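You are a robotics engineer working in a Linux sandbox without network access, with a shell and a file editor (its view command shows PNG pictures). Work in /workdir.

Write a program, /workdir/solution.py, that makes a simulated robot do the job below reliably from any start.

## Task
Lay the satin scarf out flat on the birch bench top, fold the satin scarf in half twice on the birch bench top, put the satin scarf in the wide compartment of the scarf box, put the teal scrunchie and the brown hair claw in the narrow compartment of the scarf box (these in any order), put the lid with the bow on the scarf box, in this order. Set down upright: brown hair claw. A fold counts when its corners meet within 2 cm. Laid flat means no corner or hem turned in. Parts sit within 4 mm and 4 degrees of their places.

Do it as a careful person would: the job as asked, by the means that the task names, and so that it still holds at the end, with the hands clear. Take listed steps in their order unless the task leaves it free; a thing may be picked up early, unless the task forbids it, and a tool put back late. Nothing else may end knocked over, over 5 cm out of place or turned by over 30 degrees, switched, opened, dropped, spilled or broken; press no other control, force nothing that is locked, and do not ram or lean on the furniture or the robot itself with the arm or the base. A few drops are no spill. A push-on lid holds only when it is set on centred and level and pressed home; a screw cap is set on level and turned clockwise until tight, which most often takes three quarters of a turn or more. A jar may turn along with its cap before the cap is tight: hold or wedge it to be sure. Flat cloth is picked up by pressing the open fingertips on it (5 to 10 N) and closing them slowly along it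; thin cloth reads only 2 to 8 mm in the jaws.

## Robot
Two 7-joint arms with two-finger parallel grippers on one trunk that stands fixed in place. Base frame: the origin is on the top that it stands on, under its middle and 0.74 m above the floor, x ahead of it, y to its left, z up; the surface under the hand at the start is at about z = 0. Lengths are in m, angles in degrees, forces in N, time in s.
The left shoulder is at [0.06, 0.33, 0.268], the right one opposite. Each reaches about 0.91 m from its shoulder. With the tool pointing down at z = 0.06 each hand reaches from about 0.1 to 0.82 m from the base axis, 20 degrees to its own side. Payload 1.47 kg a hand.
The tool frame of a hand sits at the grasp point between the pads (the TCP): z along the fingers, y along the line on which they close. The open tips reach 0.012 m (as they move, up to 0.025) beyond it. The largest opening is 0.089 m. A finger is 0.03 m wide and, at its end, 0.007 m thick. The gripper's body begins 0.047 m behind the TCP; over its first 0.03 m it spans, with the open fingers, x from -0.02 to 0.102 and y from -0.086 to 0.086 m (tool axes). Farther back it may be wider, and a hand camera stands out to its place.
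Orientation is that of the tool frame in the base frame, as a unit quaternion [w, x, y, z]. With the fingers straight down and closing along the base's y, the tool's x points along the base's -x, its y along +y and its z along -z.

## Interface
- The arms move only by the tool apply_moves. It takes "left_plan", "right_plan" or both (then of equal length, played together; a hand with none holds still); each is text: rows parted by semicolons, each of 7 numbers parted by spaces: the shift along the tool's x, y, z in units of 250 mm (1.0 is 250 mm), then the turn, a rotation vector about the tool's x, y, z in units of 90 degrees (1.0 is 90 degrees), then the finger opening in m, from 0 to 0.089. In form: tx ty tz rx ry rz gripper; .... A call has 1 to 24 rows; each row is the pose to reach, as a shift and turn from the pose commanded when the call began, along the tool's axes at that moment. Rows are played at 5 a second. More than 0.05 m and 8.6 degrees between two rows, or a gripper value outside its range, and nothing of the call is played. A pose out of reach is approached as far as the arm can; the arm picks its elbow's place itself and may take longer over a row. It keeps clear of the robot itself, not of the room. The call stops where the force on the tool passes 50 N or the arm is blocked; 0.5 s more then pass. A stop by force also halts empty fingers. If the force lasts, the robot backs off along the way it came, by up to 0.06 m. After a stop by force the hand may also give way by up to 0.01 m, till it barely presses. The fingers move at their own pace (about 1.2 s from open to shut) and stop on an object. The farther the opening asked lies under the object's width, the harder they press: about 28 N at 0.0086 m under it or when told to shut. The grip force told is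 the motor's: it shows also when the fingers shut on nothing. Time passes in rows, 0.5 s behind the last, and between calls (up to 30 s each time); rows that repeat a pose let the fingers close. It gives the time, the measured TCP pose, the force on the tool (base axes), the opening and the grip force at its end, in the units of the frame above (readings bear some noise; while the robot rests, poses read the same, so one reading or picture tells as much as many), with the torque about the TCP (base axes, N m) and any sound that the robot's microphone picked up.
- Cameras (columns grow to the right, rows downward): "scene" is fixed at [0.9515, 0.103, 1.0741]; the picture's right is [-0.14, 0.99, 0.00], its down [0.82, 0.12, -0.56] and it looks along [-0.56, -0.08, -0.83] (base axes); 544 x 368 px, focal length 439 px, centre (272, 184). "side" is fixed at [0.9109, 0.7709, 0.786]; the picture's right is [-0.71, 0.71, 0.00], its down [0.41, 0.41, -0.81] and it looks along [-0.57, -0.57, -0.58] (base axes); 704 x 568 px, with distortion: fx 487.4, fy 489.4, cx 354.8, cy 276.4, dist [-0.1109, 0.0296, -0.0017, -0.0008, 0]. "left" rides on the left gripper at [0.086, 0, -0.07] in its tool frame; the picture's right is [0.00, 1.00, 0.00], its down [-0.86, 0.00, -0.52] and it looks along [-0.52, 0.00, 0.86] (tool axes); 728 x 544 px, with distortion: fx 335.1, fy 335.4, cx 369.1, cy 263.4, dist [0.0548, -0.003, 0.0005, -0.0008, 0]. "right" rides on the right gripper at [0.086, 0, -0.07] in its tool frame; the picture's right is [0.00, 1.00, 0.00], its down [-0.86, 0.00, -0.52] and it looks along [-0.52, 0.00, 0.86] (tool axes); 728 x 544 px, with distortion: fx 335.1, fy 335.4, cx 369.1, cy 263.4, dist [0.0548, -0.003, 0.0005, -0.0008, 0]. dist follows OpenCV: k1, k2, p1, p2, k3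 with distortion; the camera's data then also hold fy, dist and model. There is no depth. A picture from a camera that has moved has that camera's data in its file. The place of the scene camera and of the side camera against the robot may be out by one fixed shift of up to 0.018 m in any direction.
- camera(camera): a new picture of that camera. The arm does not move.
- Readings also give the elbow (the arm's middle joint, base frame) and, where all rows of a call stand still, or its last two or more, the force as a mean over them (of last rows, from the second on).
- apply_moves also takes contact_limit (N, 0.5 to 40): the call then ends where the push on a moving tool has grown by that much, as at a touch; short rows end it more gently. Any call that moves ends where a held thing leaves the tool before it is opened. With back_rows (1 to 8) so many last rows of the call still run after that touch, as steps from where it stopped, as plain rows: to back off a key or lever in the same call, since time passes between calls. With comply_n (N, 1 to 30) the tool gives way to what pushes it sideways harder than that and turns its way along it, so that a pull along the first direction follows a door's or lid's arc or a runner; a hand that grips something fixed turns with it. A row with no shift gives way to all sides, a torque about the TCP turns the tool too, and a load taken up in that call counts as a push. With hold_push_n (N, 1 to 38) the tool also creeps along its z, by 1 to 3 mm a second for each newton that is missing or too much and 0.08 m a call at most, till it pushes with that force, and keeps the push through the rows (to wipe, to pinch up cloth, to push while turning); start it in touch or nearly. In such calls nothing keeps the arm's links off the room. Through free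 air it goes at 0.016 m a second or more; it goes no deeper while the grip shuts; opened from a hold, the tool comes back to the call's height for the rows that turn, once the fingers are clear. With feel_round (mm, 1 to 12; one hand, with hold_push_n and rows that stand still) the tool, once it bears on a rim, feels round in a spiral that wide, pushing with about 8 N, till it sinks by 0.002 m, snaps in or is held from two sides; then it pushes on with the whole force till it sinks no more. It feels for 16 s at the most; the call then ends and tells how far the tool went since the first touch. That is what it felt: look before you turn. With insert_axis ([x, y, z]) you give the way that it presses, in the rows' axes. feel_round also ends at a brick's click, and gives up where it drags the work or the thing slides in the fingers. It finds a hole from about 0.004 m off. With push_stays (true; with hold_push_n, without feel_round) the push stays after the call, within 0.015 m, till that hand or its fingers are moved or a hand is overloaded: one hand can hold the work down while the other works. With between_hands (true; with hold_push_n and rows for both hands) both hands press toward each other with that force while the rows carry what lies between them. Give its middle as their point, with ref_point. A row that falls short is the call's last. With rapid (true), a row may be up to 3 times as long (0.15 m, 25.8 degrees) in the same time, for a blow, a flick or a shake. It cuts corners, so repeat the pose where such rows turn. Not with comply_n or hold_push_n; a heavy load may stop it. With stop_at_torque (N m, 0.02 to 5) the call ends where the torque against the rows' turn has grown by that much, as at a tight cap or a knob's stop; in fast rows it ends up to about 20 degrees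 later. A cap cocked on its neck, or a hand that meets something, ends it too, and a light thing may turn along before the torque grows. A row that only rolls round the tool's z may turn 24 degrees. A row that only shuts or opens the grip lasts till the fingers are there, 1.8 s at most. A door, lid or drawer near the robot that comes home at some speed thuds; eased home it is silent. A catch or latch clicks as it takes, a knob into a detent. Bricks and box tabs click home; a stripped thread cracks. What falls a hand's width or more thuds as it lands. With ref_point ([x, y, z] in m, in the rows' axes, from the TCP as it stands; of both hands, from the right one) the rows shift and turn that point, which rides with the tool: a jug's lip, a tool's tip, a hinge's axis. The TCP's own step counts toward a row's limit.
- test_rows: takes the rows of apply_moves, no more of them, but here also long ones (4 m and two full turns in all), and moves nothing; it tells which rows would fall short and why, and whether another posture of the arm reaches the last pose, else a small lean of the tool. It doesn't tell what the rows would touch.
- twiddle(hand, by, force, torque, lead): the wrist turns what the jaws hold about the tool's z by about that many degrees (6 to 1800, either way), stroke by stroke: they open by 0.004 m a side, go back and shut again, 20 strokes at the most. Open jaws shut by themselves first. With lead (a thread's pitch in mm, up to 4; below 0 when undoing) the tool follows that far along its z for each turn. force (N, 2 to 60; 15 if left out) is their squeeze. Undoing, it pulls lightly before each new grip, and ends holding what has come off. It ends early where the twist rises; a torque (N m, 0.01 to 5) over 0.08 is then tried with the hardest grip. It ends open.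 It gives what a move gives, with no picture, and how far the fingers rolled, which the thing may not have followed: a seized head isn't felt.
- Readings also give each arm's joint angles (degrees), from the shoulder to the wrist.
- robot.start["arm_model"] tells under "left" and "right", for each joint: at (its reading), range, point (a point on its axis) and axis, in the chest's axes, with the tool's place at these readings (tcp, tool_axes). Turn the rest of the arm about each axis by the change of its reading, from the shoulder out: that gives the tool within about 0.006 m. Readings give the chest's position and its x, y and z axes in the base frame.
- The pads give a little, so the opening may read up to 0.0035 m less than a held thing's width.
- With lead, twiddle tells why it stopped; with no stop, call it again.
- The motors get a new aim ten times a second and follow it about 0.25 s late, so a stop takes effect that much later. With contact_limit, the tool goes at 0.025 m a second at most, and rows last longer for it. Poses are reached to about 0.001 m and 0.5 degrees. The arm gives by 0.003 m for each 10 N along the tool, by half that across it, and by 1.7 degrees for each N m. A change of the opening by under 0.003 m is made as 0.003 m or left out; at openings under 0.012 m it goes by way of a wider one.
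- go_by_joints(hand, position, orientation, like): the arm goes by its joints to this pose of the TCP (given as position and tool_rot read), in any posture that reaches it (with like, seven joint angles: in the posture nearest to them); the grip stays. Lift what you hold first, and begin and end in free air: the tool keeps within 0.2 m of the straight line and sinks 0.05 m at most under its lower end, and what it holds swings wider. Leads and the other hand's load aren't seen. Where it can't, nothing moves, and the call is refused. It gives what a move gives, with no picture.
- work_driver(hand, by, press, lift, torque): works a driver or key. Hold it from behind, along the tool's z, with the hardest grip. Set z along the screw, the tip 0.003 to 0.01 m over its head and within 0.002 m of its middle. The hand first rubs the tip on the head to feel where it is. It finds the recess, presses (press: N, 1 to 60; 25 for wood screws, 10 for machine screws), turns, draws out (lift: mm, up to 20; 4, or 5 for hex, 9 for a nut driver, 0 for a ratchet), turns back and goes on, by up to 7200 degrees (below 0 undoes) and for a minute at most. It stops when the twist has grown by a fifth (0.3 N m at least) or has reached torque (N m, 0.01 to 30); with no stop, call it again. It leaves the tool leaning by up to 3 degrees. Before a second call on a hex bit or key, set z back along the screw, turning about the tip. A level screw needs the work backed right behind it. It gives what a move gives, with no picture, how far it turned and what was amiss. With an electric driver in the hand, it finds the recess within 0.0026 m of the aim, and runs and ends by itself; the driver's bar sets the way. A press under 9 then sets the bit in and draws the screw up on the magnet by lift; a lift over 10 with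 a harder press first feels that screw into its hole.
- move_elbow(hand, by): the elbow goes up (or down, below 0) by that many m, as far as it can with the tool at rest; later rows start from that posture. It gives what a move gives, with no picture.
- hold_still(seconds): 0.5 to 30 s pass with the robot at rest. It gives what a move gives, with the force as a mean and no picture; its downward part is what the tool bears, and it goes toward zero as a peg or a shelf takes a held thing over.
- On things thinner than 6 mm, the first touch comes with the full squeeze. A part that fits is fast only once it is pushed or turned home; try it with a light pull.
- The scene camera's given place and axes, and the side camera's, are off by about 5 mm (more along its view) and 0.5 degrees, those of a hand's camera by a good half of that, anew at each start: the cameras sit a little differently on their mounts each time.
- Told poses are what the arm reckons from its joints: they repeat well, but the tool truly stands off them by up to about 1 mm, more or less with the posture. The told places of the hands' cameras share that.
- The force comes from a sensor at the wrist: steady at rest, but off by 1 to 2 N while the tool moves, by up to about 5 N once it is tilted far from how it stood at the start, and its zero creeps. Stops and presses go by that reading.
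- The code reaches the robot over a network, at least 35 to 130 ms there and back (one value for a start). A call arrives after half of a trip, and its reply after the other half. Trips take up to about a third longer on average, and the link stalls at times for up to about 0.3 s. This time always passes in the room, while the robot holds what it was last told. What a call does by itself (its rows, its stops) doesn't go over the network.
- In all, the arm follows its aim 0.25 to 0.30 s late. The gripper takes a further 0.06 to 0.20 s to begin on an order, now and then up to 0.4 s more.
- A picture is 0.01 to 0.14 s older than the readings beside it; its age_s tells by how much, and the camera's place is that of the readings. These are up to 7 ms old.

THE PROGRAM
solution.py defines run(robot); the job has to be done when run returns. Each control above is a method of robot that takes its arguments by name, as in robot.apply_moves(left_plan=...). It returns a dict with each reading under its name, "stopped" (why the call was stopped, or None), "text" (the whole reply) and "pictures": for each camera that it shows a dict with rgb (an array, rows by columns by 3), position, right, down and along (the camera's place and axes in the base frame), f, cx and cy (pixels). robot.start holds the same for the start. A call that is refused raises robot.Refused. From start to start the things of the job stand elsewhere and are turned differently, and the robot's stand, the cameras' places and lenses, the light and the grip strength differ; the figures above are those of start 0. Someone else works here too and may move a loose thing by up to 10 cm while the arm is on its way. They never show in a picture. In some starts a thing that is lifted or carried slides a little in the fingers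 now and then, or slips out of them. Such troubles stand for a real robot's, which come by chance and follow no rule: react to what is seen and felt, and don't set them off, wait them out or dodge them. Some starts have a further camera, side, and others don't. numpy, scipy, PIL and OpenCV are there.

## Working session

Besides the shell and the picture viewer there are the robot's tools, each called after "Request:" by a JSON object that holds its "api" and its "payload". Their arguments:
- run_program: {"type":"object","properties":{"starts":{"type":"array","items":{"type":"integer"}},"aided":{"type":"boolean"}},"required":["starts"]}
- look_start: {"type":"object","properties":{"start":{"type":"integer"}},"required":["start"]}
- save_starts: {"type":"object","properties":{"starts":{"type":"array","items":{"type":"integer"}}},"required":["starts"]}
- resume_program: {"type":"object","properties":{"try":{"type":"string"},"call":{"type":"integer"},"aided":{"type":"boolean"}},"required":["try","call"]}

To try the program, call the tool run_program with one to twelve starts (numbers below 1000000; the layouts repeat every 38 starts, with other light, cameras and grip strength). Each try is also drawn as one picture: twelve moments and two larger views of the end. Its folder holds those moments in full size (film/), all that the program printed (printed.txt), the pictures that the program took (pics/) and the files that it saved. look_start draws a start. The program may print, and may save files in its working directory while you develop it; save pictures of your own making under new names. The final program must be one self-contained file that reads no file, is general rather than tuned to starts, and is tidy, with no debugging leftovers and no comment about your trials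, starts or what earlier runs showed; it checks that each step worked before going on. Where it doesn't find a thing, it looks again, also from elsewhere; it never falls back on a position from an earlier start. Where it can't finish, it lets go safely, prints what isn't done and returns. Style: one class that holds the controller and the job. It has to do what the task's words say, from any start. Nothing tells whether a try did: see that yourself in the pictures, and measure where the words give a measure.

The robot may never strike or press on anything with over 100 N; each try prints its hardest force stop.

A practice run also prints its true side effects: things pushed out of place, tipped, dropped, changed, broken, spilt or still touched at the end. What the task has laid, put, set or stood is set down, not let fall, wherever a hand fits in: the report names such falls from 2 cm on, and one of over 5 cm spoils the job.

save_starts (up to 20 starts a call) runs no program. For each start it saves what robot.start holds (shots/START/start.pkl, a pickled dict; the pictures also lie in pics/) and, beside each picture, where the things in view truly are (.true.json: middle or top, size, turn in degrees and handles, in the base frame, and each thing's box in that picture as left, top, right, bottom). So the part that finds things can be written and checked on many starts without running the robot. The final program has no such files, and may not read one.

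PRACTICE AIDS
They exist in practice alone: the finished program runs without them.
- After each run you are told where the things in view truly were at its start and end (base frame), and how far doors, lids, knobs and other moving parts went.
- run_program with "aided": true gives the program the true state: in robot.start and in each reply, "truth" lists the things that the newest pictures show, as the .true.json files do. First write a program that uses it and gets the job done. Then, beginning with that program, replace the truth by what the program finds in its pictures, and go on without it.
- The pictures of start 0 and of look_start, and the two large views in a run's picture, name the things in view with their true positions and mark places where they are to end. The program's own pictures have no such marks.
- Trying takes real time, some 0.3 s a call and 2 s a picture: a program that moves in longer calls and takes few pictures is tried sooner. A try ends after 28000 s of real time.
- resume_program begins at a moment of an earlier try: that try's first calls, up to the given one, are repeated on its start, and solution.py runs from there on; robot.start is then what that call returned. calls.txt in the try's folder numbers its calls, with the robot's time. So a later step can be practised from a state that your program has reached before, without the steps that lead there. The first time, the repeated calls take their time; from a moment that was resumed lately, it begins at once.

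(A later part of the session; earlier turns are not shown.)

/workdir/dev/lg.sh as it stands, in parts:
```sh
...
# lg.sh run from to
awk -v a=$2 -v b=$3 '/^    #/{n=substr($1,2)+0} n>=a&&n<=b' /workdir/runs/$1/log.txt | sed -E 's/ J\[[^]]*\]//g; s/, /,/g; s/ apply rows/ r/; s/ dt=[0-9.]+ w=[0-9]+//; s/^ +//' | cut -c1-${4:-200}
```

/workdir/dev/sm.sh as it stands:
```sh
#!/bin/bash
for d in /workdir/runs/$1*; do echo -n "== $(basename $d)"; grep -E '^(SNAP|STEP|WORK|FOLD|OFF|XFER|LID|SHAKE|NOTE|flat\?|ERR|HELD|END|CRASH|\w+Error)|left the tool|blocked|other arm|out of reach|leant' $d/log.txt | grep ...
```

```bash
cd /workdir/dev; ./sm.sh 020 'out of reach, approached as far as the arm can: row 1( /|$)'
```

```text
== 020_start122| WORK [370 -150] -30 47 narrow [1 0] | A.26 A.82 A.99 
 FOLD 1 t=136 #83 57 .0/5.6 22 flat [-342 -1 -348 2][-176 -172 177 177][3 1][-1 -1][2 2][1 0] MEET#87 MEET#89 MEET#91 free [-342 -1 -348 2][-176 -172 177 177] | box_scarf the arms cannot get to where they are needed t=156 #92 A.99 
 FOLD 1 t=162 #96 57 .0/5.4 22 flat [-341 -1 -349 2][-175 -171 177 179][3 2][0 0][1 -1][1 -1] MEET#100 MEET#102 MEET#104 free [-341 -1 -349 2][-175 -171 177 179] | box_scarf the arms cannot get to where they are needed t=185 #105 A.99 
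 FOLD 1 t=190 #109 57 .0/3.5 22 flat [-340 0 -347 3][-176 -172 177 178][1 3][-1 0][-1 2][1 0] MEET#114 MEET#116 MEET#118 free [-340 0 -347 3][-176 -172 177 178] | box_scarf the arms cannot get to where they are needed t=212 #119 A.99 
 FOLD 1 t=217 #123 57 .0/7.2 11 flat [-343 -2 -350 1][-178 -174 175 176][4 1][0 0][3 3][1 0] MEET#127 MEET#129 MEET#131 free [-343 -2 -350 1][-178 -174 175 176] | box_scarf the arms cannot get to where they are needed t=240 #132 A.99 
 FOLD 1 t=245 #136 57 .0/5.0 10 flat [-342 -2 -348 2][-175 -172 177 178] MEET#137 [2 3][0 0][0 1][1 0] MEET#143 MEET#145 MEET#147 free [-342 -2 -348 2][-175 -172 177 178] | box_scarf the arms cannot get to where they are needed t=274 #148 END t=276 wall=1015 
== 020_start134| WORK [410 -150] 0 48 narrow [0 0] | A.23 LOSTl#47 A.32 A.46 A.97 A.98 
 FOLD 1 t=196 #118 90 2.1/4.5 22 flat [-343 7 -350 -4][-171 -172 171 171][3 3][-1 2][3 1][1 1] HELD 2.4 2.0 [3 10][3 3][8 -1][-2 -1] 92 [-62 15 -84 -5][-174 -169 172 177] ERR 1 True 91 [170 341 165 359] .97 free [-54 37 -65 -4][-170 -164 176 180] 
 FOLD 2 t=224 #138 6 2.6/2.8 22 flat [-349 -346 0 -4][23 84 87 -4][2 1][-1 0][4 2][4 2] HELD 6.8 3.2 [13 -6][-2 0][6 8][6 8] 92 [-42 -76 12 3][8 84 79 -18] ERR 2 False 318 [332 55 342 19] .89 ERR 1 False 47 [332 55 342 19] .44 free [94 -11 117 106][25 277 66 -17] | box_scarf the corners of a fold do not meet t=250 #158 A.24 SHAKE A.44 A.92 A.98 
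 FOLD 1 t=362 #220 92 2.5/4.8 21 flat [-344 1 -350 -3][-175 -168 172 168][5 3][2 2][4 5][2 2] HELD 2.0 1.5 LOSTr#232 ERR 1 False 343 [341 343 336 335] 1.93 A.96 
 FOLD 1 t=391 #237 88 1.7/4.5 22 flat [-331 3 -350 -1][-177 -170 170 173][4 7][0 5][2 -4][3 -13] HELD 2.0 3.2 [1 9][0 3][10 -4][2 2] 92 [-63 11 -82 -2][-173 -165 173 176] ERR 1 True 39 [171 340 167 359] .97 free [-12 24 -2 -3][-167 -162 174 178] 
 FOLD 2 t=419 #257 3 2.0/2.3 22 flat [-343 -347 -6 -4][85 85 84 48][2 0][-1 -2][3 -2][3 -2] HELD .0 3.2 ERR 2 False 351 [171 344 163 354] 1.92 ERR 1 True 38 [171 344 163 354] .96 
 FOLD 2 t=439 #273 3 2.1/2.1 22 flat [-339 -350 -5 -2][89 84 86 50][-2 7][-4 -1][0 -1][0 -1] HELD 2.0 3.6 [2 -4][-4 -4][7 0][7 0] 92 [-69 -116 -3 2][92 67 86 51] ERR 2 True 31 [172 178 179 176] 1.0 free [40 34 43 49][84 83 82 56] 
 XFER 3 #294 .2 0 before [-2 -8 1 9][8 6 6 -20] -1 HELD 1.5 boxed [86 -29 2 -59][-28 65 67 -105] ERR 3 183 ERR 2 False 183 [148 159 222 170] 1.11 | box_scarf the scarf does not lie folded in the wide compartment t=492 #310 | cap | MEET#341 MEET#343 MEET#344 | put_in_narrow scrunchie the fingers do not get down beside the scrunchie t=538 #344 | LID False 0 .0 .021 LID True 29 .3 .05 | put_lid_on ok t=615 #392 END t=618 wall=3501 
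== 020_start137| WORK [330 30] -45 23 narrow [-1 2] | A.3 A.65 A.81 A.99 
 FOLD 1 t=163 #95 -47 .2/7.9 22 flat [-339 2 -347 2][-167 -177 172 174][1 1][1 -1][-1 2][4 5] HELD 2.0 1.6 [1 4][0 -1][11 -1][-1 3] 92 [-79 11 -76 1][-176 -171 172 179] ERR 1 True 12 [171 361 173 350] 1.0 free [14 26 -7 2][-171 -170 175 181] 
 FOLD 2 t=188 #113 46 .6/4.3 22 flat [-354 -353 -2 -6][-75 -87 -87 -78][0 6][0 6][3 1][0 0] HELD 4.7 3.9 [4 4][4 4][1 7][-2 2] 92 [-81 -81 2 0][-65 -84 -92 -80] REACH#130 REACH#132 ERR 2 True 14 [173 179 179 172] 1.01 free [2 -2 9 8][-81 -89 -91 -81] 
 XFER 3 #137 .1 -5 before [-2 -7 5 4][5 -3 -6 4] -3 HELD 2.0 boxed [-14 -6 29 -9][51 -50 -32 31] ERR 3 101 ERR 2 False 101 [162 167 169 191] 1.1 | box_scarf the scarf does not lie folded in the wide compartment t=245 #152 A.27 SHAKE A.38 A.99 A.98 
 FOLD 1 t=358 #211 42 2.5/6.0 22 flat [-355 -4 -335 5][-171 -172 168 166][3 2][1 3][4 1][2 -2] HELD 2.0 2.0 [12 1][1 6][1 2][-2 -1] 92 [-79 -1 -74 15][-169 -174 171 165] ERR 1 True 24 [343 174 359 177] 1.0 free [-26 -2 38 51][-182 -177 161 160] 
 FOLD 2 t=385 #231 -57 .2/14.3 28 flat [-347 -348 -7 2][72 85 90 68][2 -3][4 -1][0 7][0 7] HELD 3.1 3.9 [-6 -3][-11 -2][-1 13][-1 13] 92 [-86 -84 -12 -2][59 76 86 65] ERR 2 True 32 [160 177 171 188] 1.04 free [-3 -10 -21 -7][63 75 90 69] 
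 XFER 3 #254 .4 2 before [6 0 -8 2][-12 0 17 -5] -6 HELD .0 boxed [5 0 -8 2][-13 1 17 -6] ERR 3 33 ERR 2 True 33 [163 177 168 184] 1.03 
 XFER 3 #267 .2 91 before [6 0 -8 2][-12 1 17 -6] -5 HELD .0 boxed [-13 1 17 -6][-5 0 8 -2] ERR 3 33 ERR 2 True 33 [162 177 175 180] 1.03 
 XFER 3 #282 -.2 1 before [6 0 -8 2][-13 1 17 -6] -6 HELD .8 boxed [5 1 -8 2][-13 1 17 -6] ERR 3 33 ERR 2 True 33 [162 177 169 186] 1.04 | box_scarf the scarf does not lie folded in the wide compartment t=466 #294 | cap | | LID False 0 .3 .021 | put_lid_on the lid did not come along t=558 #354 LID False 1 .2 .021 LID True 29 .0 .049 | put_lid_on ok t=614 #391 END t=616 wall=3152 
== 020_start164| WORK [370 -30] -45 51 narrow [-1 0] | A.25 A.75 A.79 A.99 
 FOLD 1 t=151 #86 -49 .0/9.7 11 flat [-344 5 -353 1][-173 -177 171 175][-3 -2][-1 -1][0 0][0 -2] HELD 2.0 2.0 [1 -2][0 -1][21 2][-1 0] 92 [-75 24 -63 -1][-169 -177 171 174] ERR 1 True 10 [173 360 172 349] 1.0 free [19 29 6 9][-179 -179 163 170] 
 FOLD 2 t=177 #105 -136 .2/4.0 22 flat [-343 -350 0 -2][86 90 88 78][-2 3][0 -1][-3 3][-3 3] HELD 2.0 3.9 [1 0][0 -2][4 8][4 8] 92 [-65 -163 -2 -3][79 -16 88 78] ERR 2 True 181 [179 178 175 171] 1.01 free [-19 -143 -5 -5][79 -27 90 81] 
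 XFER 0 #125 .0 9 before [26 -108 41 40][20 -72 30 21] -2 HELD .0 boxed [29 -118 46 42][16 -56 24 16] ERR 3 182 ERR 2 True 182 [178 176 176 172] 1.02 
 XFER 0 #139 .0 7 before [27 -109 42 40][20 -71 30 21] -2 HELD .0 boxed [29 -117 45 43][17 -59 25 16] ERR 3 182 ERR 2 True 182 [178 176 176 172] 1.01 
 XFER 0 #153 .0 6 before [27 -109 42 40][21 -72 30 21] -2 HELD .0 boxed [29 -116 44 42][18 -61 26 17] ERR 3 182 ERR 2 True 182 [177 178 175 173] 1.01 | box_scarf the scarf does not lie folded in the wide compartment t=260 #168 A.25 A.32 A.43 A.99 A.99 
 FOLD 1 t=411 #250 -41 1.5/6.3 22 flat [-344 -2 -339 3][-171 -174 171 173][3 -6][1 -7][1 2][3 1] HELD 2.0 2.0 [4 -3][2 1][-1 3][-2 -2] 92 [-83 -3 -74 7][-175 -178 175 169] REACH#265 REACH#268 REACH#269 REACH#270 REACH#271 REACH#272 REACH#273 free [-83 -3 -74 7][-175 -178 175 169] | box_scarf the arms cannot get to where they are needed t=444 #273 REACH#275 REACH#276 REACH#278 REACH#279 REACH#280 REACH#281 | release the arms cannot get to where they are needed t=452 #281 | cap REACH#282 REACH#283 REACH#284 REACH#285 REACH#286 REACH#287 | put_in_narrow claw the arms cannot get to where they are needed t=458 #287 REACH#289 REACH#290 REACH#291 REACH#292 REACH#293 REACH#294 | release the arms cannot get to where they are needed t=465 #294 REACH#295 REACH#296 REACH#297 REACH#298 REACH#299 REACH#300 | put_in_narrow claw the arms cannot get to where they are needed t=471 #300 REACH#302 REACH#303 REACH#304 REACH#305 REACH#306 REACH#307 | release the arms cannot get to where they are needed t=478 #307 REACH#308 REACH#309 REACH#310 REACH#311 REACH#312 REACH#313 | put_in_narrow claw the arms cannot get to where they are needed t=483 #313 REACH#315 REACH#316 REACH#317 REACH#318 REACH#319 REACH#320 | release the arms cannot get to where they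 are needed t=490 #320 REACH#321 REACH#322 REACH#323 REACH#324 REACH#325 REACH#326 | put_in_narrow claw the arms cannot get to where they are needed t=495 #326 REACH#328 REACH#329 REACH#330 REACH#331 REACH#332 REACH#333 | release the arms cannot get to where they are needed t=502 #333 REACH#334 REACH#335 REACH#336 REACH#337 REACH#338 REACH#339 | put_in_narrow claw the arms cannot get to where they are needed t=508 #339 REACH#341 REACH#342 REACH#343 REACH#344 REACH#345 REACH#346 | release the arms cannot get to where they are needed t=514 #346 REACH#347 REACH#348 REACH#349 REACH#350 REACH#351 REACH#352 | put_in_narrow claw the arms cannot get to where they are needed t=520 #352 REACH#354 REACH#355 REACH#356 REACH#357 REACH#358 REACH#359 | release the arms cannot get to where they are needed t=527 #359 END t=527 wall=2724 
== 020_start169| WORK [330 -80] -45 48 narrow [2 -1] LOSTl#29 | make_room the lid did not come along t=42 #29 WORK [330 -80] -45 48 narrow [2 -1] | A.35 A.89 A.99 
 FOLD 1 t=145 #87 -44 3.7/7.7 22 flat [-346 0 -345 -2][-172 -175 170 173][4 3][3 3][1 3][-2 2] HELD 1.9 1.9 [2 -3][0 1][1 4][3 -1] 92 [-75 -1 -81 0][-175 -178 174 169] REACH#103 REACH#106 REACH#107 REACH#109 REACH#110 REACH#112 REACH#113 free [-75 -1 -81 0][-175 -178 174 169] | box_scarf the arms cannot get to where they are needed t=175 #113 REACH#115 REACH#116 REACH#117 REACH#118 REACH#119 REACH#120 | release the arms cannot get to where they are needed t=182 #120 REACH#121 REACH#122 REACH#123 REACH#124 REACH#125 REACH#126 | box_scarf the arms cannot get to where they are needed t=187 #126 REACH#128 REACH#129 REACH#130 REACH#131 REACH#132 REACH#133 | release the arms cannot get to where they are needed t=193 #133 REACH#134 REACH#135 REACH#136 REACH#137 REACH#138 REACH#139 | box_scarf the arms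 cannot get to where they are needed t=200 #139 REACH#141 REACH#142 REACH#143 REACH#144 REACH#145 REACH#146 | release the arms cannot get to where they are needed t=206 #146 REACH#147 REACH#148 REACH#149 REACH#150 REACH#151 REACH#152 | box_scarf the arms cannot get to where they are needed t=211 #152 REACH#154 REACH#155 REACH#156 REACH#157 REACH#158 REACH#159 | release the arms cannot get to where they are needed t=217 #159 REACH#160 REACH#161 REACH#162 REACH#163 REACH#164 REACH#165 | box_scarf the arms cannot get to where they are needed t=222 #165 REACH#167 REACH#168 REACH#169 REACH#170 REACH#171 REACH#172 | release the arms cannot get to where they are needed t=229 #172 END t=229 wall=936 
== 020_start179| WORK [450 -80] 0 33 narrow [-1 0] | A.4 A.62 | box_scarf the arms cannot get to where they are needed t=87 #56 A.62 | box_scarf the arms cannot get to where they are needed t=98 #64 A.62 | box_scarf the arms cannot get to where they are needed t=108 #71 A.62 | box_scarf the arms cannot get to where they are needed t=119 #78 A.62 | box_scarf the arms cannot get to where they are needed t=130 #85 END t=132 wall=517 
== 020_start40| WORK [430 -70] 0 54 narrow [1 1] | A.26 A.35 A.36 A.35 SHAKE A.3 A.4 LOSTr#127 A.76 A.83 A.96 | box_scarf the arms cannot get to where they are needed t=340 #189 A.96 | box_scarf the arms cannot get to where they are needed t=351 #196 A.96 | box_scarf the arms cannot get to where they are needed t=361 #203 A.96 | box_scarf the arms cannot get to where they are needed t=372 #210 A.96 | box_scarf the arms cannot get to where they are needed t=383 #217 END t=385 wall=2569 
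== 020_start52| WORK [320 -90] -45 42 narrow [-1 0] | A.32 A.77 A.97 
 FOLD 1 t=127 #70 -35 2.5/6.5 22 flat [-345 6 -350 -7][-172 -174 174 176][2 -1][-1 -4][1 0][0 0] HELD 1.6 2.0 [4 -3][-2 0][-3 2][-2 -1] 92 [-73 6 -82 -1][-174 -178 174 172] ERR 1 True 6 [171 360 172 353] 1.0 free [1 7 6 7][-176 -180 174 170] 
 FOLD 2 t=156 #92 -126 .2/4.0 22 flat [-355 -351 -1 -5][85 86 87 82][-3 1][-4 0][0 7][0 7] HELD 2.0 .0 ERR 2 False 349 [167 354 171 350] 1.97 ERR 1 True 5 [167 354 171 350] .99 
 FOLD 2 t=175 #107 -125 .3/4.0 22 flat [-349 -347 0 -4][85 85 87 83][-2 0][-1 -2][0 2][0 2] HELD 2.9 3.6 [2 4][-1 -1][7 2][7 2] 92 [-77 -78 3 0][80 69 91 86] MEET#124 ERR 2 True 25 [179 176 173 172] .99 free [1 -11 7 5][88 81 94 90] 
 XFER 1 #129 .0 -3 before [1 -12 7 4][0 -7 5 1] -2 HELD 1.3 LOSTl#141 boxed [0 -10 6 4][0 -6 5 1] ERR 3 23 ERR 2 True 23 [178 175 172 175] 1.0 
 XFER 1 #150 .0 -4 before [0 -11 7 4][0 -5 5 0] -3 HELD .0 boxed [0 -11 7 4][0 -6 5 1] ERR 3 23 ERR 2 True 23 [177 175 173 177] 1.0 
 XFER 1 #165 .0 -5 before [0 -11 7 4][0 -5 4 1] -2 HELD .4 boxed [0 -11 7 4][0 -5 5 0] ERR 3 23 ERR 2 True 23 [177 175 175 174] 1.0 | box_scarf the scarf does not lie folded in the wide compartment t=275 #179 A.25 A.35 A.35 A.54 A.72 A.7 A.42 A.46 SHAKE A.38 LOSTr#312 A.44 A.44 A.65 A.69 | box_scarf the scarf does not lie flat t=670 #378 | cap | cap | cap | cap | cap | cap END t=670 wall=4159 
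== 020_start59| WORK [400 0] -45 51 narrow [-1 1] | A.31 A.65 A.89 A.98 
 FOLD 1 t=156 #90 -46 .0/6.2 11 flat [-345 6 -347 0][-166 -173 174 177][-1 3][0 -1][1 4][-1 9] HELD 2.0 2.0 [1 4][-1 -4][10 -3][-1 1] 92 [-61 14 -74 0][-173 -169 177 181] ERR 1 True 8 [168 360 166 345] .97 free [27 31 2 -1][-164 -166 179 182] 
 FOLD 2 t=180 #108 -130 .5/4.2 22 flat [-350 -353 -4 -7][87 85 85 82][1 1][-3 -2][2 8][2 8] HELD 3.3 3.3 [6 5][-2 2][1 13][1 13] 92 [-83 -81 3 0][79 80 86 83] ERR 2 True 12 [177 177 173 174] 1.0 free [6 0 10 9][90 86 88 86] 
 XFER 1 #130 .0 -10 before [0 -6 4 3][2 0 0 -2] -1 HELD .0 boxed [0 -6 4 3][2 0 0 -2] ERR 3 11 ERR 2 True 11 [177 175 173 174] 1.01 
 XFER 1 #144 .0 -10 before [0 -6 4 3][2 1 0 -2] -1 HELD .0 boxed [0 -6 4 3][2 0 0 -2] ERR 3 11 ERR 2 True 11 [177 177 173 174] 1.01 
 XFER 1 #159 .0 -11 before [0 -6 4 2][2 1 0 -2] -1 HELD .0 boxed [0 -6 4 3][2 0 0 -2] ERR 3 11 ERR 2 True 11 [175 177 172 176] 1.0 | box_scarf the scarf does not lie folded in the wide compartment t=258 #174 A.25 A.27 LOSTr#205 A.37 A.56 A.98 
 FOLD 1 t=417 #258 138 .4/5.6 11 flat [-344 -3 -347 4][-170 -173 168 172][2 3][0 0][3 2][1 2] HELD 2.0 2.0 [6 2][3 1][4 4][-2 1] 92 [-348 2 -346 5][89 94 171 176] ERR 1 True 5 [357 171 350 165] .98 free [-345 4 -346 6][175 178 171 182] 
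 FOLD 2 t=445 #279 138 1.4/5.1 28 flat [-352 -353 -1 -3][85 81 88 84][2 2][1 0][0 -3][0 -3] HELD 3.3 2.9 [-1 7][-1 -2][1 -7][1 -7] 92 [-72 -78 -1 -3][85 79 94 89] ERR 2 True 13 [172 175 173 176] .98 free [1 -6 2 1][88 85 95 91] 
 XFER 1 #305 .1 89 before [2 -6 2 1][-2 -4 5 1] REACH#306 REACH#310 REACH#314 | box_scarf the arms cannot get to where they are needed t=501 #317 | cap REACH#337 | put_in_narrow claw the claw did not come along t=533 #342 REACH#347 REACH#351 REACH#355 | put_in_narrow claw the arms cannot get to where they are needed t=560 #358 REACH#376 | put_in_narrow claw the claw did not come along t=591 #381 REACH#386 REACH#390 REACH#394 | put_in_narrow claw the arms cannot get to where they are needed t=611 #397 REACH#402 REACH#406 REACH#410 | put_in_narrow claw the arms cannot get to where they are needed t=634 #413 REACH#418 REACH#422 REACH#426 | put_in_narrow claw the arms cannot get to where they are needed t=654 #429 END t=658 wall=3441 
== 020_start81| WORK [400 -150] 0 48 narrow [1 -1] | A.28 A.76 A.4 A.56 SHAKE A.58 LOSTr#101 A.68 A1.0 
 FOLD 1 t=238 #131 90 2.3/4.8 22 flat [-352 1 -344 1][-175 -173 171 173][1 3][1 3][2 4][1 0] HELD 2.0 2.4 [3 -3][-1 1][-1 8][-2 2] 92 [-77 0 -64 5][-175 -178 174 168] ERR 1 True 90 [343 172 359 172] 1.0 free [-86 -9 -24 63][-172 -187 174 150] 
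 FOLD 2 t=269 #152 -11 3.1/3.4 21 flat [-353 -347 -3 -2][-2 88 89 10][2 3][0 1][2 -1][2 -1] HELD 2.4 3.6 [6 -1][0 -2][7 3][7 3] 92 [-26 -85 3 5][-33 80 88 15] ERR 2 True 121 [173 182 181 174] 1.04 free [17 4 11 24][-23 77 98 19] 
 XFER 2 #173 .1 8 before [-5 -6 4 7][-66 35 55 -25] -9 HELD 1.5 boxed [47 -72 -18 43][79 96 -85 -90] ERR 3 223 ERR 2 False 224 [142 136 252 233] 1.21 | box_scarf the scarf does not lie folded in the wide compartment t=325 #190 A.31 SHAKE A.31 A.65 A.99 
 FOLD 1 t=434 #241 91 .6/4.8 10 flat [-343 5 -349 -4][-173 -170 173 174][4 4][1 3][2 -1][-1 -2] HELD 2.0 .9 ERR 1 False 346 [340 344 344 343] 1.97 A.99 
 FOLD 1 t=461 #256 93 .6/6.3 10 flat [-338 7 -350 -4][-173 -172 173 173][3 4][1 2][2 3][-1 1] HELD 2.4 2.0 [-3 2][-1 0][3 5][0 4] 92 [-64 7 -80 -7][-171 -172 174 173] ERR 1 False 255 [345 133 387 316] 1.28 A.64 free [-529 -311 -188 -86][-53 -279 -55 -14] | box_scarf the corners of a fold do not meet t=496 #278 | cap | | LID False 0 .1 .021 LOSTr#342 LID False 37 3.2 .058 | put_lid_on the lid does not sit on the box t=615 #348 LID False 37 3.3 .058 LOSTr#372 | put_lid_on the lid did not come along t=663 #372 LID False -2 11.2 .043 | put_lid_on the lid did not come along t=688 #386 | cap | cap | cap END t=688 wall=3734 
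== 020_start89| WORK [410 -70] 0 51 narrow [1 -1] | A.3 A.66 A.73 A.95 A.98 
 FOLD 1 t=173 #105 -87 .2/3.4 22 flat [-347 -2 -339 6][-175 -173 171 170][3 0][3 1][3 3][-1 0] HELD 1.9 1.9 [-1 4][-1 0][2 5][1 3] 92 [-81 -3 -63 4][-172 -172 169 173] ERR 1 True 77 [353 168 346 168] .97 free [-88 -14 -3 71][-157 -175 181 164] 
 FOLD 2 t=208 #128 -11 1.9/12.6 21 flat [-349 -349 1 -1][-10 -86 -87 -10][3 -1][3 -1][0 3][-1 2] HELD 1.9 1.9 [3 2][3 2][-2 0][-2 -2] 92 [-15 -81 -2 -3][44 -81 -85 -22] REACH#146 ERR 2 True 129 [174 179 165 171] .98 free [13 -56 -1 6][31 -74 -91 -21] 
 XFER 2 #152 .1 17 before [16 -43 13 14][72 -39 -52 19] -7 HELD 1.9 boxed [22 5 -69 42][3 -20 34 -17] ERR 3 131 ERR 2 False 131 [187 161 90 176] .72 | box_scarf the scarf does not lie folded in the wide compartment t=268 #172 A.18 SHAKE A.27 A.35 A.39 LOSTl#228 A.41 A.44 A.48 A.5 A.48 SHAKE A.45 A.76 A.84 A.98 
 FOLD 1 t=706 #393 87 1.6/4.5 22 flat [-353 2 -339 1][-168 -174 166 173][6 7][5 7][2 4][-1 1] HELD 1.9 1.9 [16 3][0 5][-4 3][-1 -1] 92 [-80 -4 -67 16][-167 -176 173 170] REACH#409 REACH#411 REACH#412 REACH#413 REACH#415 REACH#416 REACH#418 REACH#419 free [-80 -4 -67 16][-167 -176 173 170] | box_scarf the arms cannot get to where they are needed t=744 #420 | cap | cap | cap | cap | cap | cap END t=744 wall=4965 
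== 020_start98| WORK [390 -10] -45 51 narrow [0 1] | A.37 A.36 A.99 
 FOLD 1 t=124 #69 -42 .3/6.5 11 flat [-350 4 -341 -2][-175 -174 177 174][3 -1][2 -3][1 -1][-1 -1] HELD 1.9 1.6 [10 -2][-1 4][-2 3][1 -3] 92 [-80 -2 -76 9][-170 -180 175 168] REACH#84 REACH#87 ERR 1 True 87 [169 359 171 347] .99 free [-87 -1 -42 20][-171 -181 175 167] 
 FOLD 2 t=154 #90 -136 .3/4.0 22 flat [-353 -348 0 -4][21 83 88 1][-1 2][0 2][1 4][1 4] HELD 1.9 2.4 [14 0][-3 4][3 14][3 14] 92 [-103 -77 15 9][24 79 82 -6] ERR 2 True 93 [175 177 174 172] 1.01 free [50 29 38 44][28 75 85 -8] 
 XFER 2 #110 .2 -7 before [9 -10 -1 2][-17 30 40 -53] -2 HELD 1.6 boxed [59 -97 -36 74][7 79 -29 -57] ERR 3 219 ERR 2 False 219 [148 231 190 204] 1.39 | box_scarf the scarf does not lie folded in the wide compartment t=206 #127 A.35 A.6 A.91 A.99 
 FOLD 1 t=314 #185 44 .0/5.8 10 flat [-342 5 -347 -1][-171 -175 171 171][3 -1][4 -4][2 2][1 -1] HELD 1.9 1.9 [1 0][-1 0][5 3][-2 1] 92 [-343 4 -345 5][-177 -174 -96 -105] ERR 1 True 18 [173 356 170 343] .99 free [-343 3 -342 5][-178 -177 -180 -159] 
 FOLD 2 t=337 #202 -134 .3/4.8 22 flat [-349 -347 -2 -1][71 89 88 87][2 2][-1 -1][0 4][0 4] HELD 2.4 3.2 [12 17][4 -2][17 -9][17 -9] 92 [-87 -82 5 5][70 70 104 102] ERR 2 False 36 [180 190 172 173] 1.09 ERR 1 False 18 [180 190 172 173] .55 free [16 1 21 21][91 95 123 122] | box_scarf the corners of a fold do not meet t=369 #224 A.27 LOSTl#237 A.51 A.48 A.98 
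 FOLD 1 t=490 #291 -45 .3/6.0 11 flat [-344 -2 -341 6][-166 -171 167 167][-2 4][-2 3][-1 0][0 1] HELD 1.9 1.9 [5 2][-1 3][4 6][1 2] 92 [-77 -2 -69 10][-168 -172 171 166] REACH#308 ERR 1 True 5 [172 355 164 341] .98 free [-2 -2 9 13][-176 -173 168 166] 
 FOLD 2 t=520 #311 -137 .5/2.4 22 flat [-346 -345 -6 -2][83 87 84 84][2 1][2 0][1 1][1 1] HELD 3.5 3.5 [5 9][-1 3][3 2][3 2] 92 [-74 -81 -2 2][77 83 88 87] ERR 2 True 7 [176 177 169 169] .99 free [8 6 8 12][84 89 87 87] 
 XFER 2 #333 -.4 -1 before [0 -3 -1 4][-3 2 0 1] -1 HELD .0 boxed [1 -2 -1 2][-1 4 -2 -1] ERR 3 7 ERR 2 True 7 [168 177 171 170] .98 
 XFER 2 #346 -.1 -6 before [1 -2 -1 2][-1 4 -2 -1] 2 HELD 1.9 boxed [58 -70 -49 61][26 23 33 -82] ERR 3 169 ERR 2 False 169 [83 281 116 282] 1.09 | box_scarf the scarf does not lie folded in the wide compartment t=588 #360 | cap | | LID False 0 .1 .021 LID False 32 1.7 .053 | put_lid_on the lid does not sit on the box t=697 #431 | cap | cap | cap END t=697 wall=3905 
```

```bash
cd /workdir/runs; f(){ awk -v a=$2 -v b=$3 '/^    #/{n=substr($1,2)+0} n>=a&&n<=b' $1/log.txt | grep -v ' pic ' | sed -E 's/, /,/g; s/ apply rows/ r/; s/ dt=[0-9.]+ w=[0-9]+//; s/^ +//; s/ F\[[^]]*\]//g; s/ gap [0-9./]*//g; s/hand out of reach,approached as far as the arm can//; s/\{.rapid.: True\}/R/' | cut -c1-260; echo; }; f 020_start169 100 108; f 020_start164 263 269;  f 020_start89 407 412; f 020_start122 84 88; f 020_start59 305 307;  f 020_start59 336 348; f 020_start134 340 344; f 020_start179 51 56
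```

```text
#102 r 3  t=162 |l [0.527,-0.058,0.03] J[35,63,10,50,-10,88,89] |r [0.309,-0.283,0.03] J[61,-8,-62,159,11,40,-55]
SNAP 92 [-75 -1 -81 0] [-175 -178 174 169]
#103 r 7  t=164 |l [0.542,-0.071,0.032] J[39,79,7,20,-9,102,87] |r [0.329,-0.302,0.032] J[62,-2,-66,155,17,43,-63]
! 103 left : row 4 (row 4: the arm is stretched; short by 0.008 m and 0.0 degrees)
#104 r 1  t=165 |l [0.542,-0.071,0.032] J[39,79,7,21,-9,102,87] |r [0.329,-0.302,0.032] J[62,-2,-66,155,17,43,-63]
#105 r 2  t=167 |l [0.54,-0.07,0.082] J[39,75,7,20,-8,106,87] |r [0.329,-0.302,0.083] J[51,-18,-57,154,-1,52,-46]
#106 r 8 R t=169 |l [0.54,-0.07,0.082] J[39,75,7,20,-8,106,87] |r [0.329,-0.302,0.11] J[47,-23,-53,152,-4,58,-42]
! 106 left : row 1 (row 1: the arm is stretched; short by 0.028 m and 0.0 degrees)
#107 r 9 R t=170 |l [0.553,-0.027,0.115] J[36,84,-2,-2,0,119,78] |r [0.382,-0.383,0.153] J[37,-22,-48,143,-11,60,-24]
! 107 left : row 2 (row 2: joint 4 at its end (1 is at the shoulder); short by 0.046 m and 3.0 degrees)
#108 move_ rows 1 {'hand': 'right','by': 0.3} t=171 |l [0.553,-0.028,0.115] J[37,84,-2,-2,0,118,78] |r [0.382,-0.383,0.152] J[29,-19,-40,143,-6,60,-27]
! 108 right : row 1

#264 r 3  t=430 |l [0.571,-0.002,0.031] J[30,63,7,50,-8,88,85] |r [0.356,-0.221,0.03] J[37,5,-25,148,28,44,-61]
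SNAP 92 [-83 -3 -74 7] [-175 -178 175 169]
#265 r 7  t=432 |l [0.585,-0.015,0.033] J[33,77,5,24,-7,100,84] |r [0.376,-0.238,0.033] J[35,7,-27,144,27,46,-63]
! 265 left : row 4 (row 4: the arm is stretched; short by 0.008 m and 0.0 degrees)
#266 r 1  t=433 |l [0.585,-0.014,0.033] J[33,77,5,24,-7,100,84] |r [0.376,-0.238,0.033] J[35,7,-27,144,27,46,-63]
#267 r 2  t=435 |l [0.583,-0.013,0.083] J[33,72,2,24,-5,104,83] |r [0.375,-0.238,0.083] J[35,-1,-28,144,19,53,-55]
#268 r 9 R t=436 |l [0.583,-0.014,0.083] J[33,72,2,23,-5,104,83] |r [0.375,-0.239,0.109] J[34,-5,-28,143,16,57,-52]
! 268 left : row 1 (row 1: the arm is stretched; short by 0.027 m and 0.0 degrees)
#269 r 9 R t=439 |l [0.59,0.027,0.115] J[31,84,-5,-3,1,118,75] |r [0.415,-0.356,0.153] J[24,-10,-31,138,1,59,-31]
! 269 left : row 2 (row 2: joint 4 at its end (1 is at the shoulder); short by 0.042 m and 3.0 degrees)

#408 r 4  t=730 |l [0.244,0.093,0.031] J[-65,34,81,167,-77,13,86] |r [0.559,0.048,0.03] J[43,59,-1,59,-14,78,50]
SNAP 92 [-80 -4 -67 16] [-167 -176 173 170]
#409 r 7  t=732 |l [0.246,0.101,0.032] J[-69,35,83,168,-75,14,83] |r [0.56,0.059,0.031] J[44,61,-1,54,-14,80,50]
! 409 left : row 2 (row 2: the arm would meet the robot's body; short by 0.005 m and 0.0 degrees)
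#410 r 1  t=733 |l [0.246,0.101,0.032] J[-69,35,83,168,-76,14,83] |r [0.56,0.059,0.031] J[44,61,-1,54,-14,80,50]
#411 r 2  t=734 |l [0.246,0.101,0.032] J[-69,35,83,168,-76,14,83] |r [0.56,0.059,0.056] J[44,59,-1,53,-14,83,49]
! 411 left : row 1 (row 1: the arm would meet the robot's body; short by 0.025 m and 0.0 degrees)
#412 r 8 R t=735 |l [0.246,0.101,0.032] J[-69,35,83,168,-76,14,83] |r [0.56,0.059,0.109] J[44,57,-1,49,-13,90,48]
! 412 left : row 1 (row 1: the arm would meet the robot's body; short by 0.077 m and 0.0 degrees)

#84 r 6 R t=139 |l [0.183,-0.18,0.11] J[52,20,26,113,-12,48,52] |r [0.448,-0.341,0.112] J[-29,-5,28,143,4,41,27]
OFF [3 1] [-1 -1]
OFF [2 2] [1 0]
#87 r 1 R t=140 |l [0.183,-0.182,0.109] J[52,20,26,113,-12,48,52] |r [0.438,-0.36,0.112] J[-30,-7,26,145,5,41,24]
! 87 left : row 1 (row 1: the arm would meet the other arm; short by 0.018 m and 0.0 degrees)
#88 r 10 R t=144 |l [0.404,0.49,0.197] J[-7,-15,-17,138,-5,57,-20] |r [0.404,-0.489,0.196] J[-38,-15,12,138,4,57,-28]

#306 r 8 R t=484 |l [0.464,0.189,0.148] J[-30,76,99,105,105,-94,-175] |r [0.419,-0.28,0.164] J[-129,15,136,139,-6,58,-43]
! 306 left : row 5 (row 5: joint 6,7 at its end (1 is at the shoulder); short by 0.041 m and 9.0 degrees)
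#307 r 5 R t=486 |l [0.404,0.491,0.196] J[-83,58,98,112,122,-85,-150] |r [0.404,-0.49,0.196] J[-153,22,132,137,-19,60,-8]

#336 r 1  t=523 |l [0.534,0.4,0.037] J[-23,38,26,100,148,-39,-134]
#337 r 18  t=527 |l [0.67,0.284,0.086] J[-6,77,64,27,117,-80,-176]
! 337 left : row 12 (row 12: joint 7 at its end (1 is at the shoulder); short by 0.014 m and 6.0 degrees)
#338 r 6  t=529 |l [0.534,0.398,0.086] J[-46,46,61,102,123,-56,-116]
#339 r 1  t=529 |l [0.535,0.398,0.052] J[-44,48,58,104,120,-52,-113]
#340 r 4 {'contact_limit': 4} t=531 |l [0.535,0.398,0.037] J[-43,49,56,104,118,-51,-112]
! 340 stopped in row 4 (left hand): the force on the tool changed by as much as was asked; the commanded pose now lies on the row's line,as far along as the tool got
#341 r 1  t=532 |l [0.535,0.398,0.037] J[-43,49,56,104,118,-51,-112]
#342 r 2  t=533 |l [0.534,0.398,0.086] J[-46,46,61,102,123,-56,-116]
STEP put_in_narrow claw the claw did not come along t=533 #342
#343 r 1  t=534 |l [0.534,0.398,0.087] J[-46,46,61,102,123,-56,-116] |r [0.404,-0.49,0.196] J[-161,20,139,137,-15,59,-12]
#344 r 4 R t=536 |l [0.404,0.491,0.196] J[-84,41,87,110,136,-73,-162] |r [0.404,-0.49,0.196] J[-161,20,139,137,-15,59,-12]
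#345 move_ rows 1 {'hand': 'left','by': 0.3} t=537 |l [0.404,0.492,0.196] J[-82,31,78,108,146,-67,-171] |r [0.404,-0.491,0.196] J[-161,20,139,137,-15,59,-12]
! 345 left : row 1
#346 move_ rows 1 {'hand': 'right','by': 0.3} t=538 |l [0.404,0.492,0.196] J[-82,32,78,108,146,-67,-171] |r [0.404,-0.491,0.196] J[-161,20,139,137,-15,59,-12]
! 346 right : row 1
#347 r 6 R t=540 |l [0.62,0.245,0.229] J[9,64,43,23,124,-95,-106] |r [0.404,-0.491,0.196] J[-161,20,138,137,-15,59,-12]
! 347 left : row 6 (row 6: joint 6 at its end (1 is at the shoulder); short by 0.077 m and 10.0 degrees)
#348 r 5 R t=543 |l [0.405,0.492,0.196] J[-81,32,78,108,145,-68,-171] |r [0.404,-0.491,0.196] J[-161,20,138,137,-15,59,-12]

#341 r 1 R t=537 |l [0.404,0.491,0.197] J[-24,-15,0,138,0,56,-25] |r [0.191,0.221,0.107] J[61,25,16,105,-8,48,-7]
! 341 right : row 1 (row 1: the arm would meet the other arm; short by 0.007 m and 2.0 degrees)
#343 r 2  t=538 |r [0.191,0.221,0.104] J[61,25,16,105,-8,47,-7]
! 343 right : row 1 (row 1: the arm would meet the other arm; short by 0.018 m and 1.0 degrees)
#344 r 14 {'contact_limit': 8} t=538 |r [0.191,0.221,0.104] J[61,25,16,105,-8,47,-7]
! 344 right : row 1 (row 1: the arm would meet the other arm; short by 0.004 m and 0.0 degrees)
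STEP put_in_narrow scrunchie the fingers do not get down beside the scrunchie t=538 #344

#51 r 7  t=81 |l [0.284,0.042,0.119] J[33,-10,19,147,5,42,108] |r [0.288,-0.21,0.118] J[23,-34,4,166,3,47,-121]
#52 r 7 R t=83 |l [0.402,0.492,0.197] J[6,-17,-29,138,-9,57,-17] |r [0.464,-0.135,0.494] J[17,0,-3,74,20,104,-85]
flat? 0.62
#54 r 7 R t=85 |l [0.406,0.489,0.196] J[6,-17,-29,137,-10,57,-16] |r [0.402,-0.492,0.196] J[-8,-15,-16,138,-5,57,-20]
#55 r 1 R t=86 |l [0.404,0.49,0.196] J[6,-17,-29,137,-10,57,-16] |r [0.405,-0.491,0.197] J[-8,-15,-15,137,-5,57,-20]
#56 r 1 R t=87 |l [0.404,0.49,0.196] J[6,-17,-29,137,-10,57,-16] |r [0.405,-0.491,0.197] J[-8,-15,-15,137,-5,57,-20]
STEP box_scarf the arms cannot get to where they are needed t=87 #56
```

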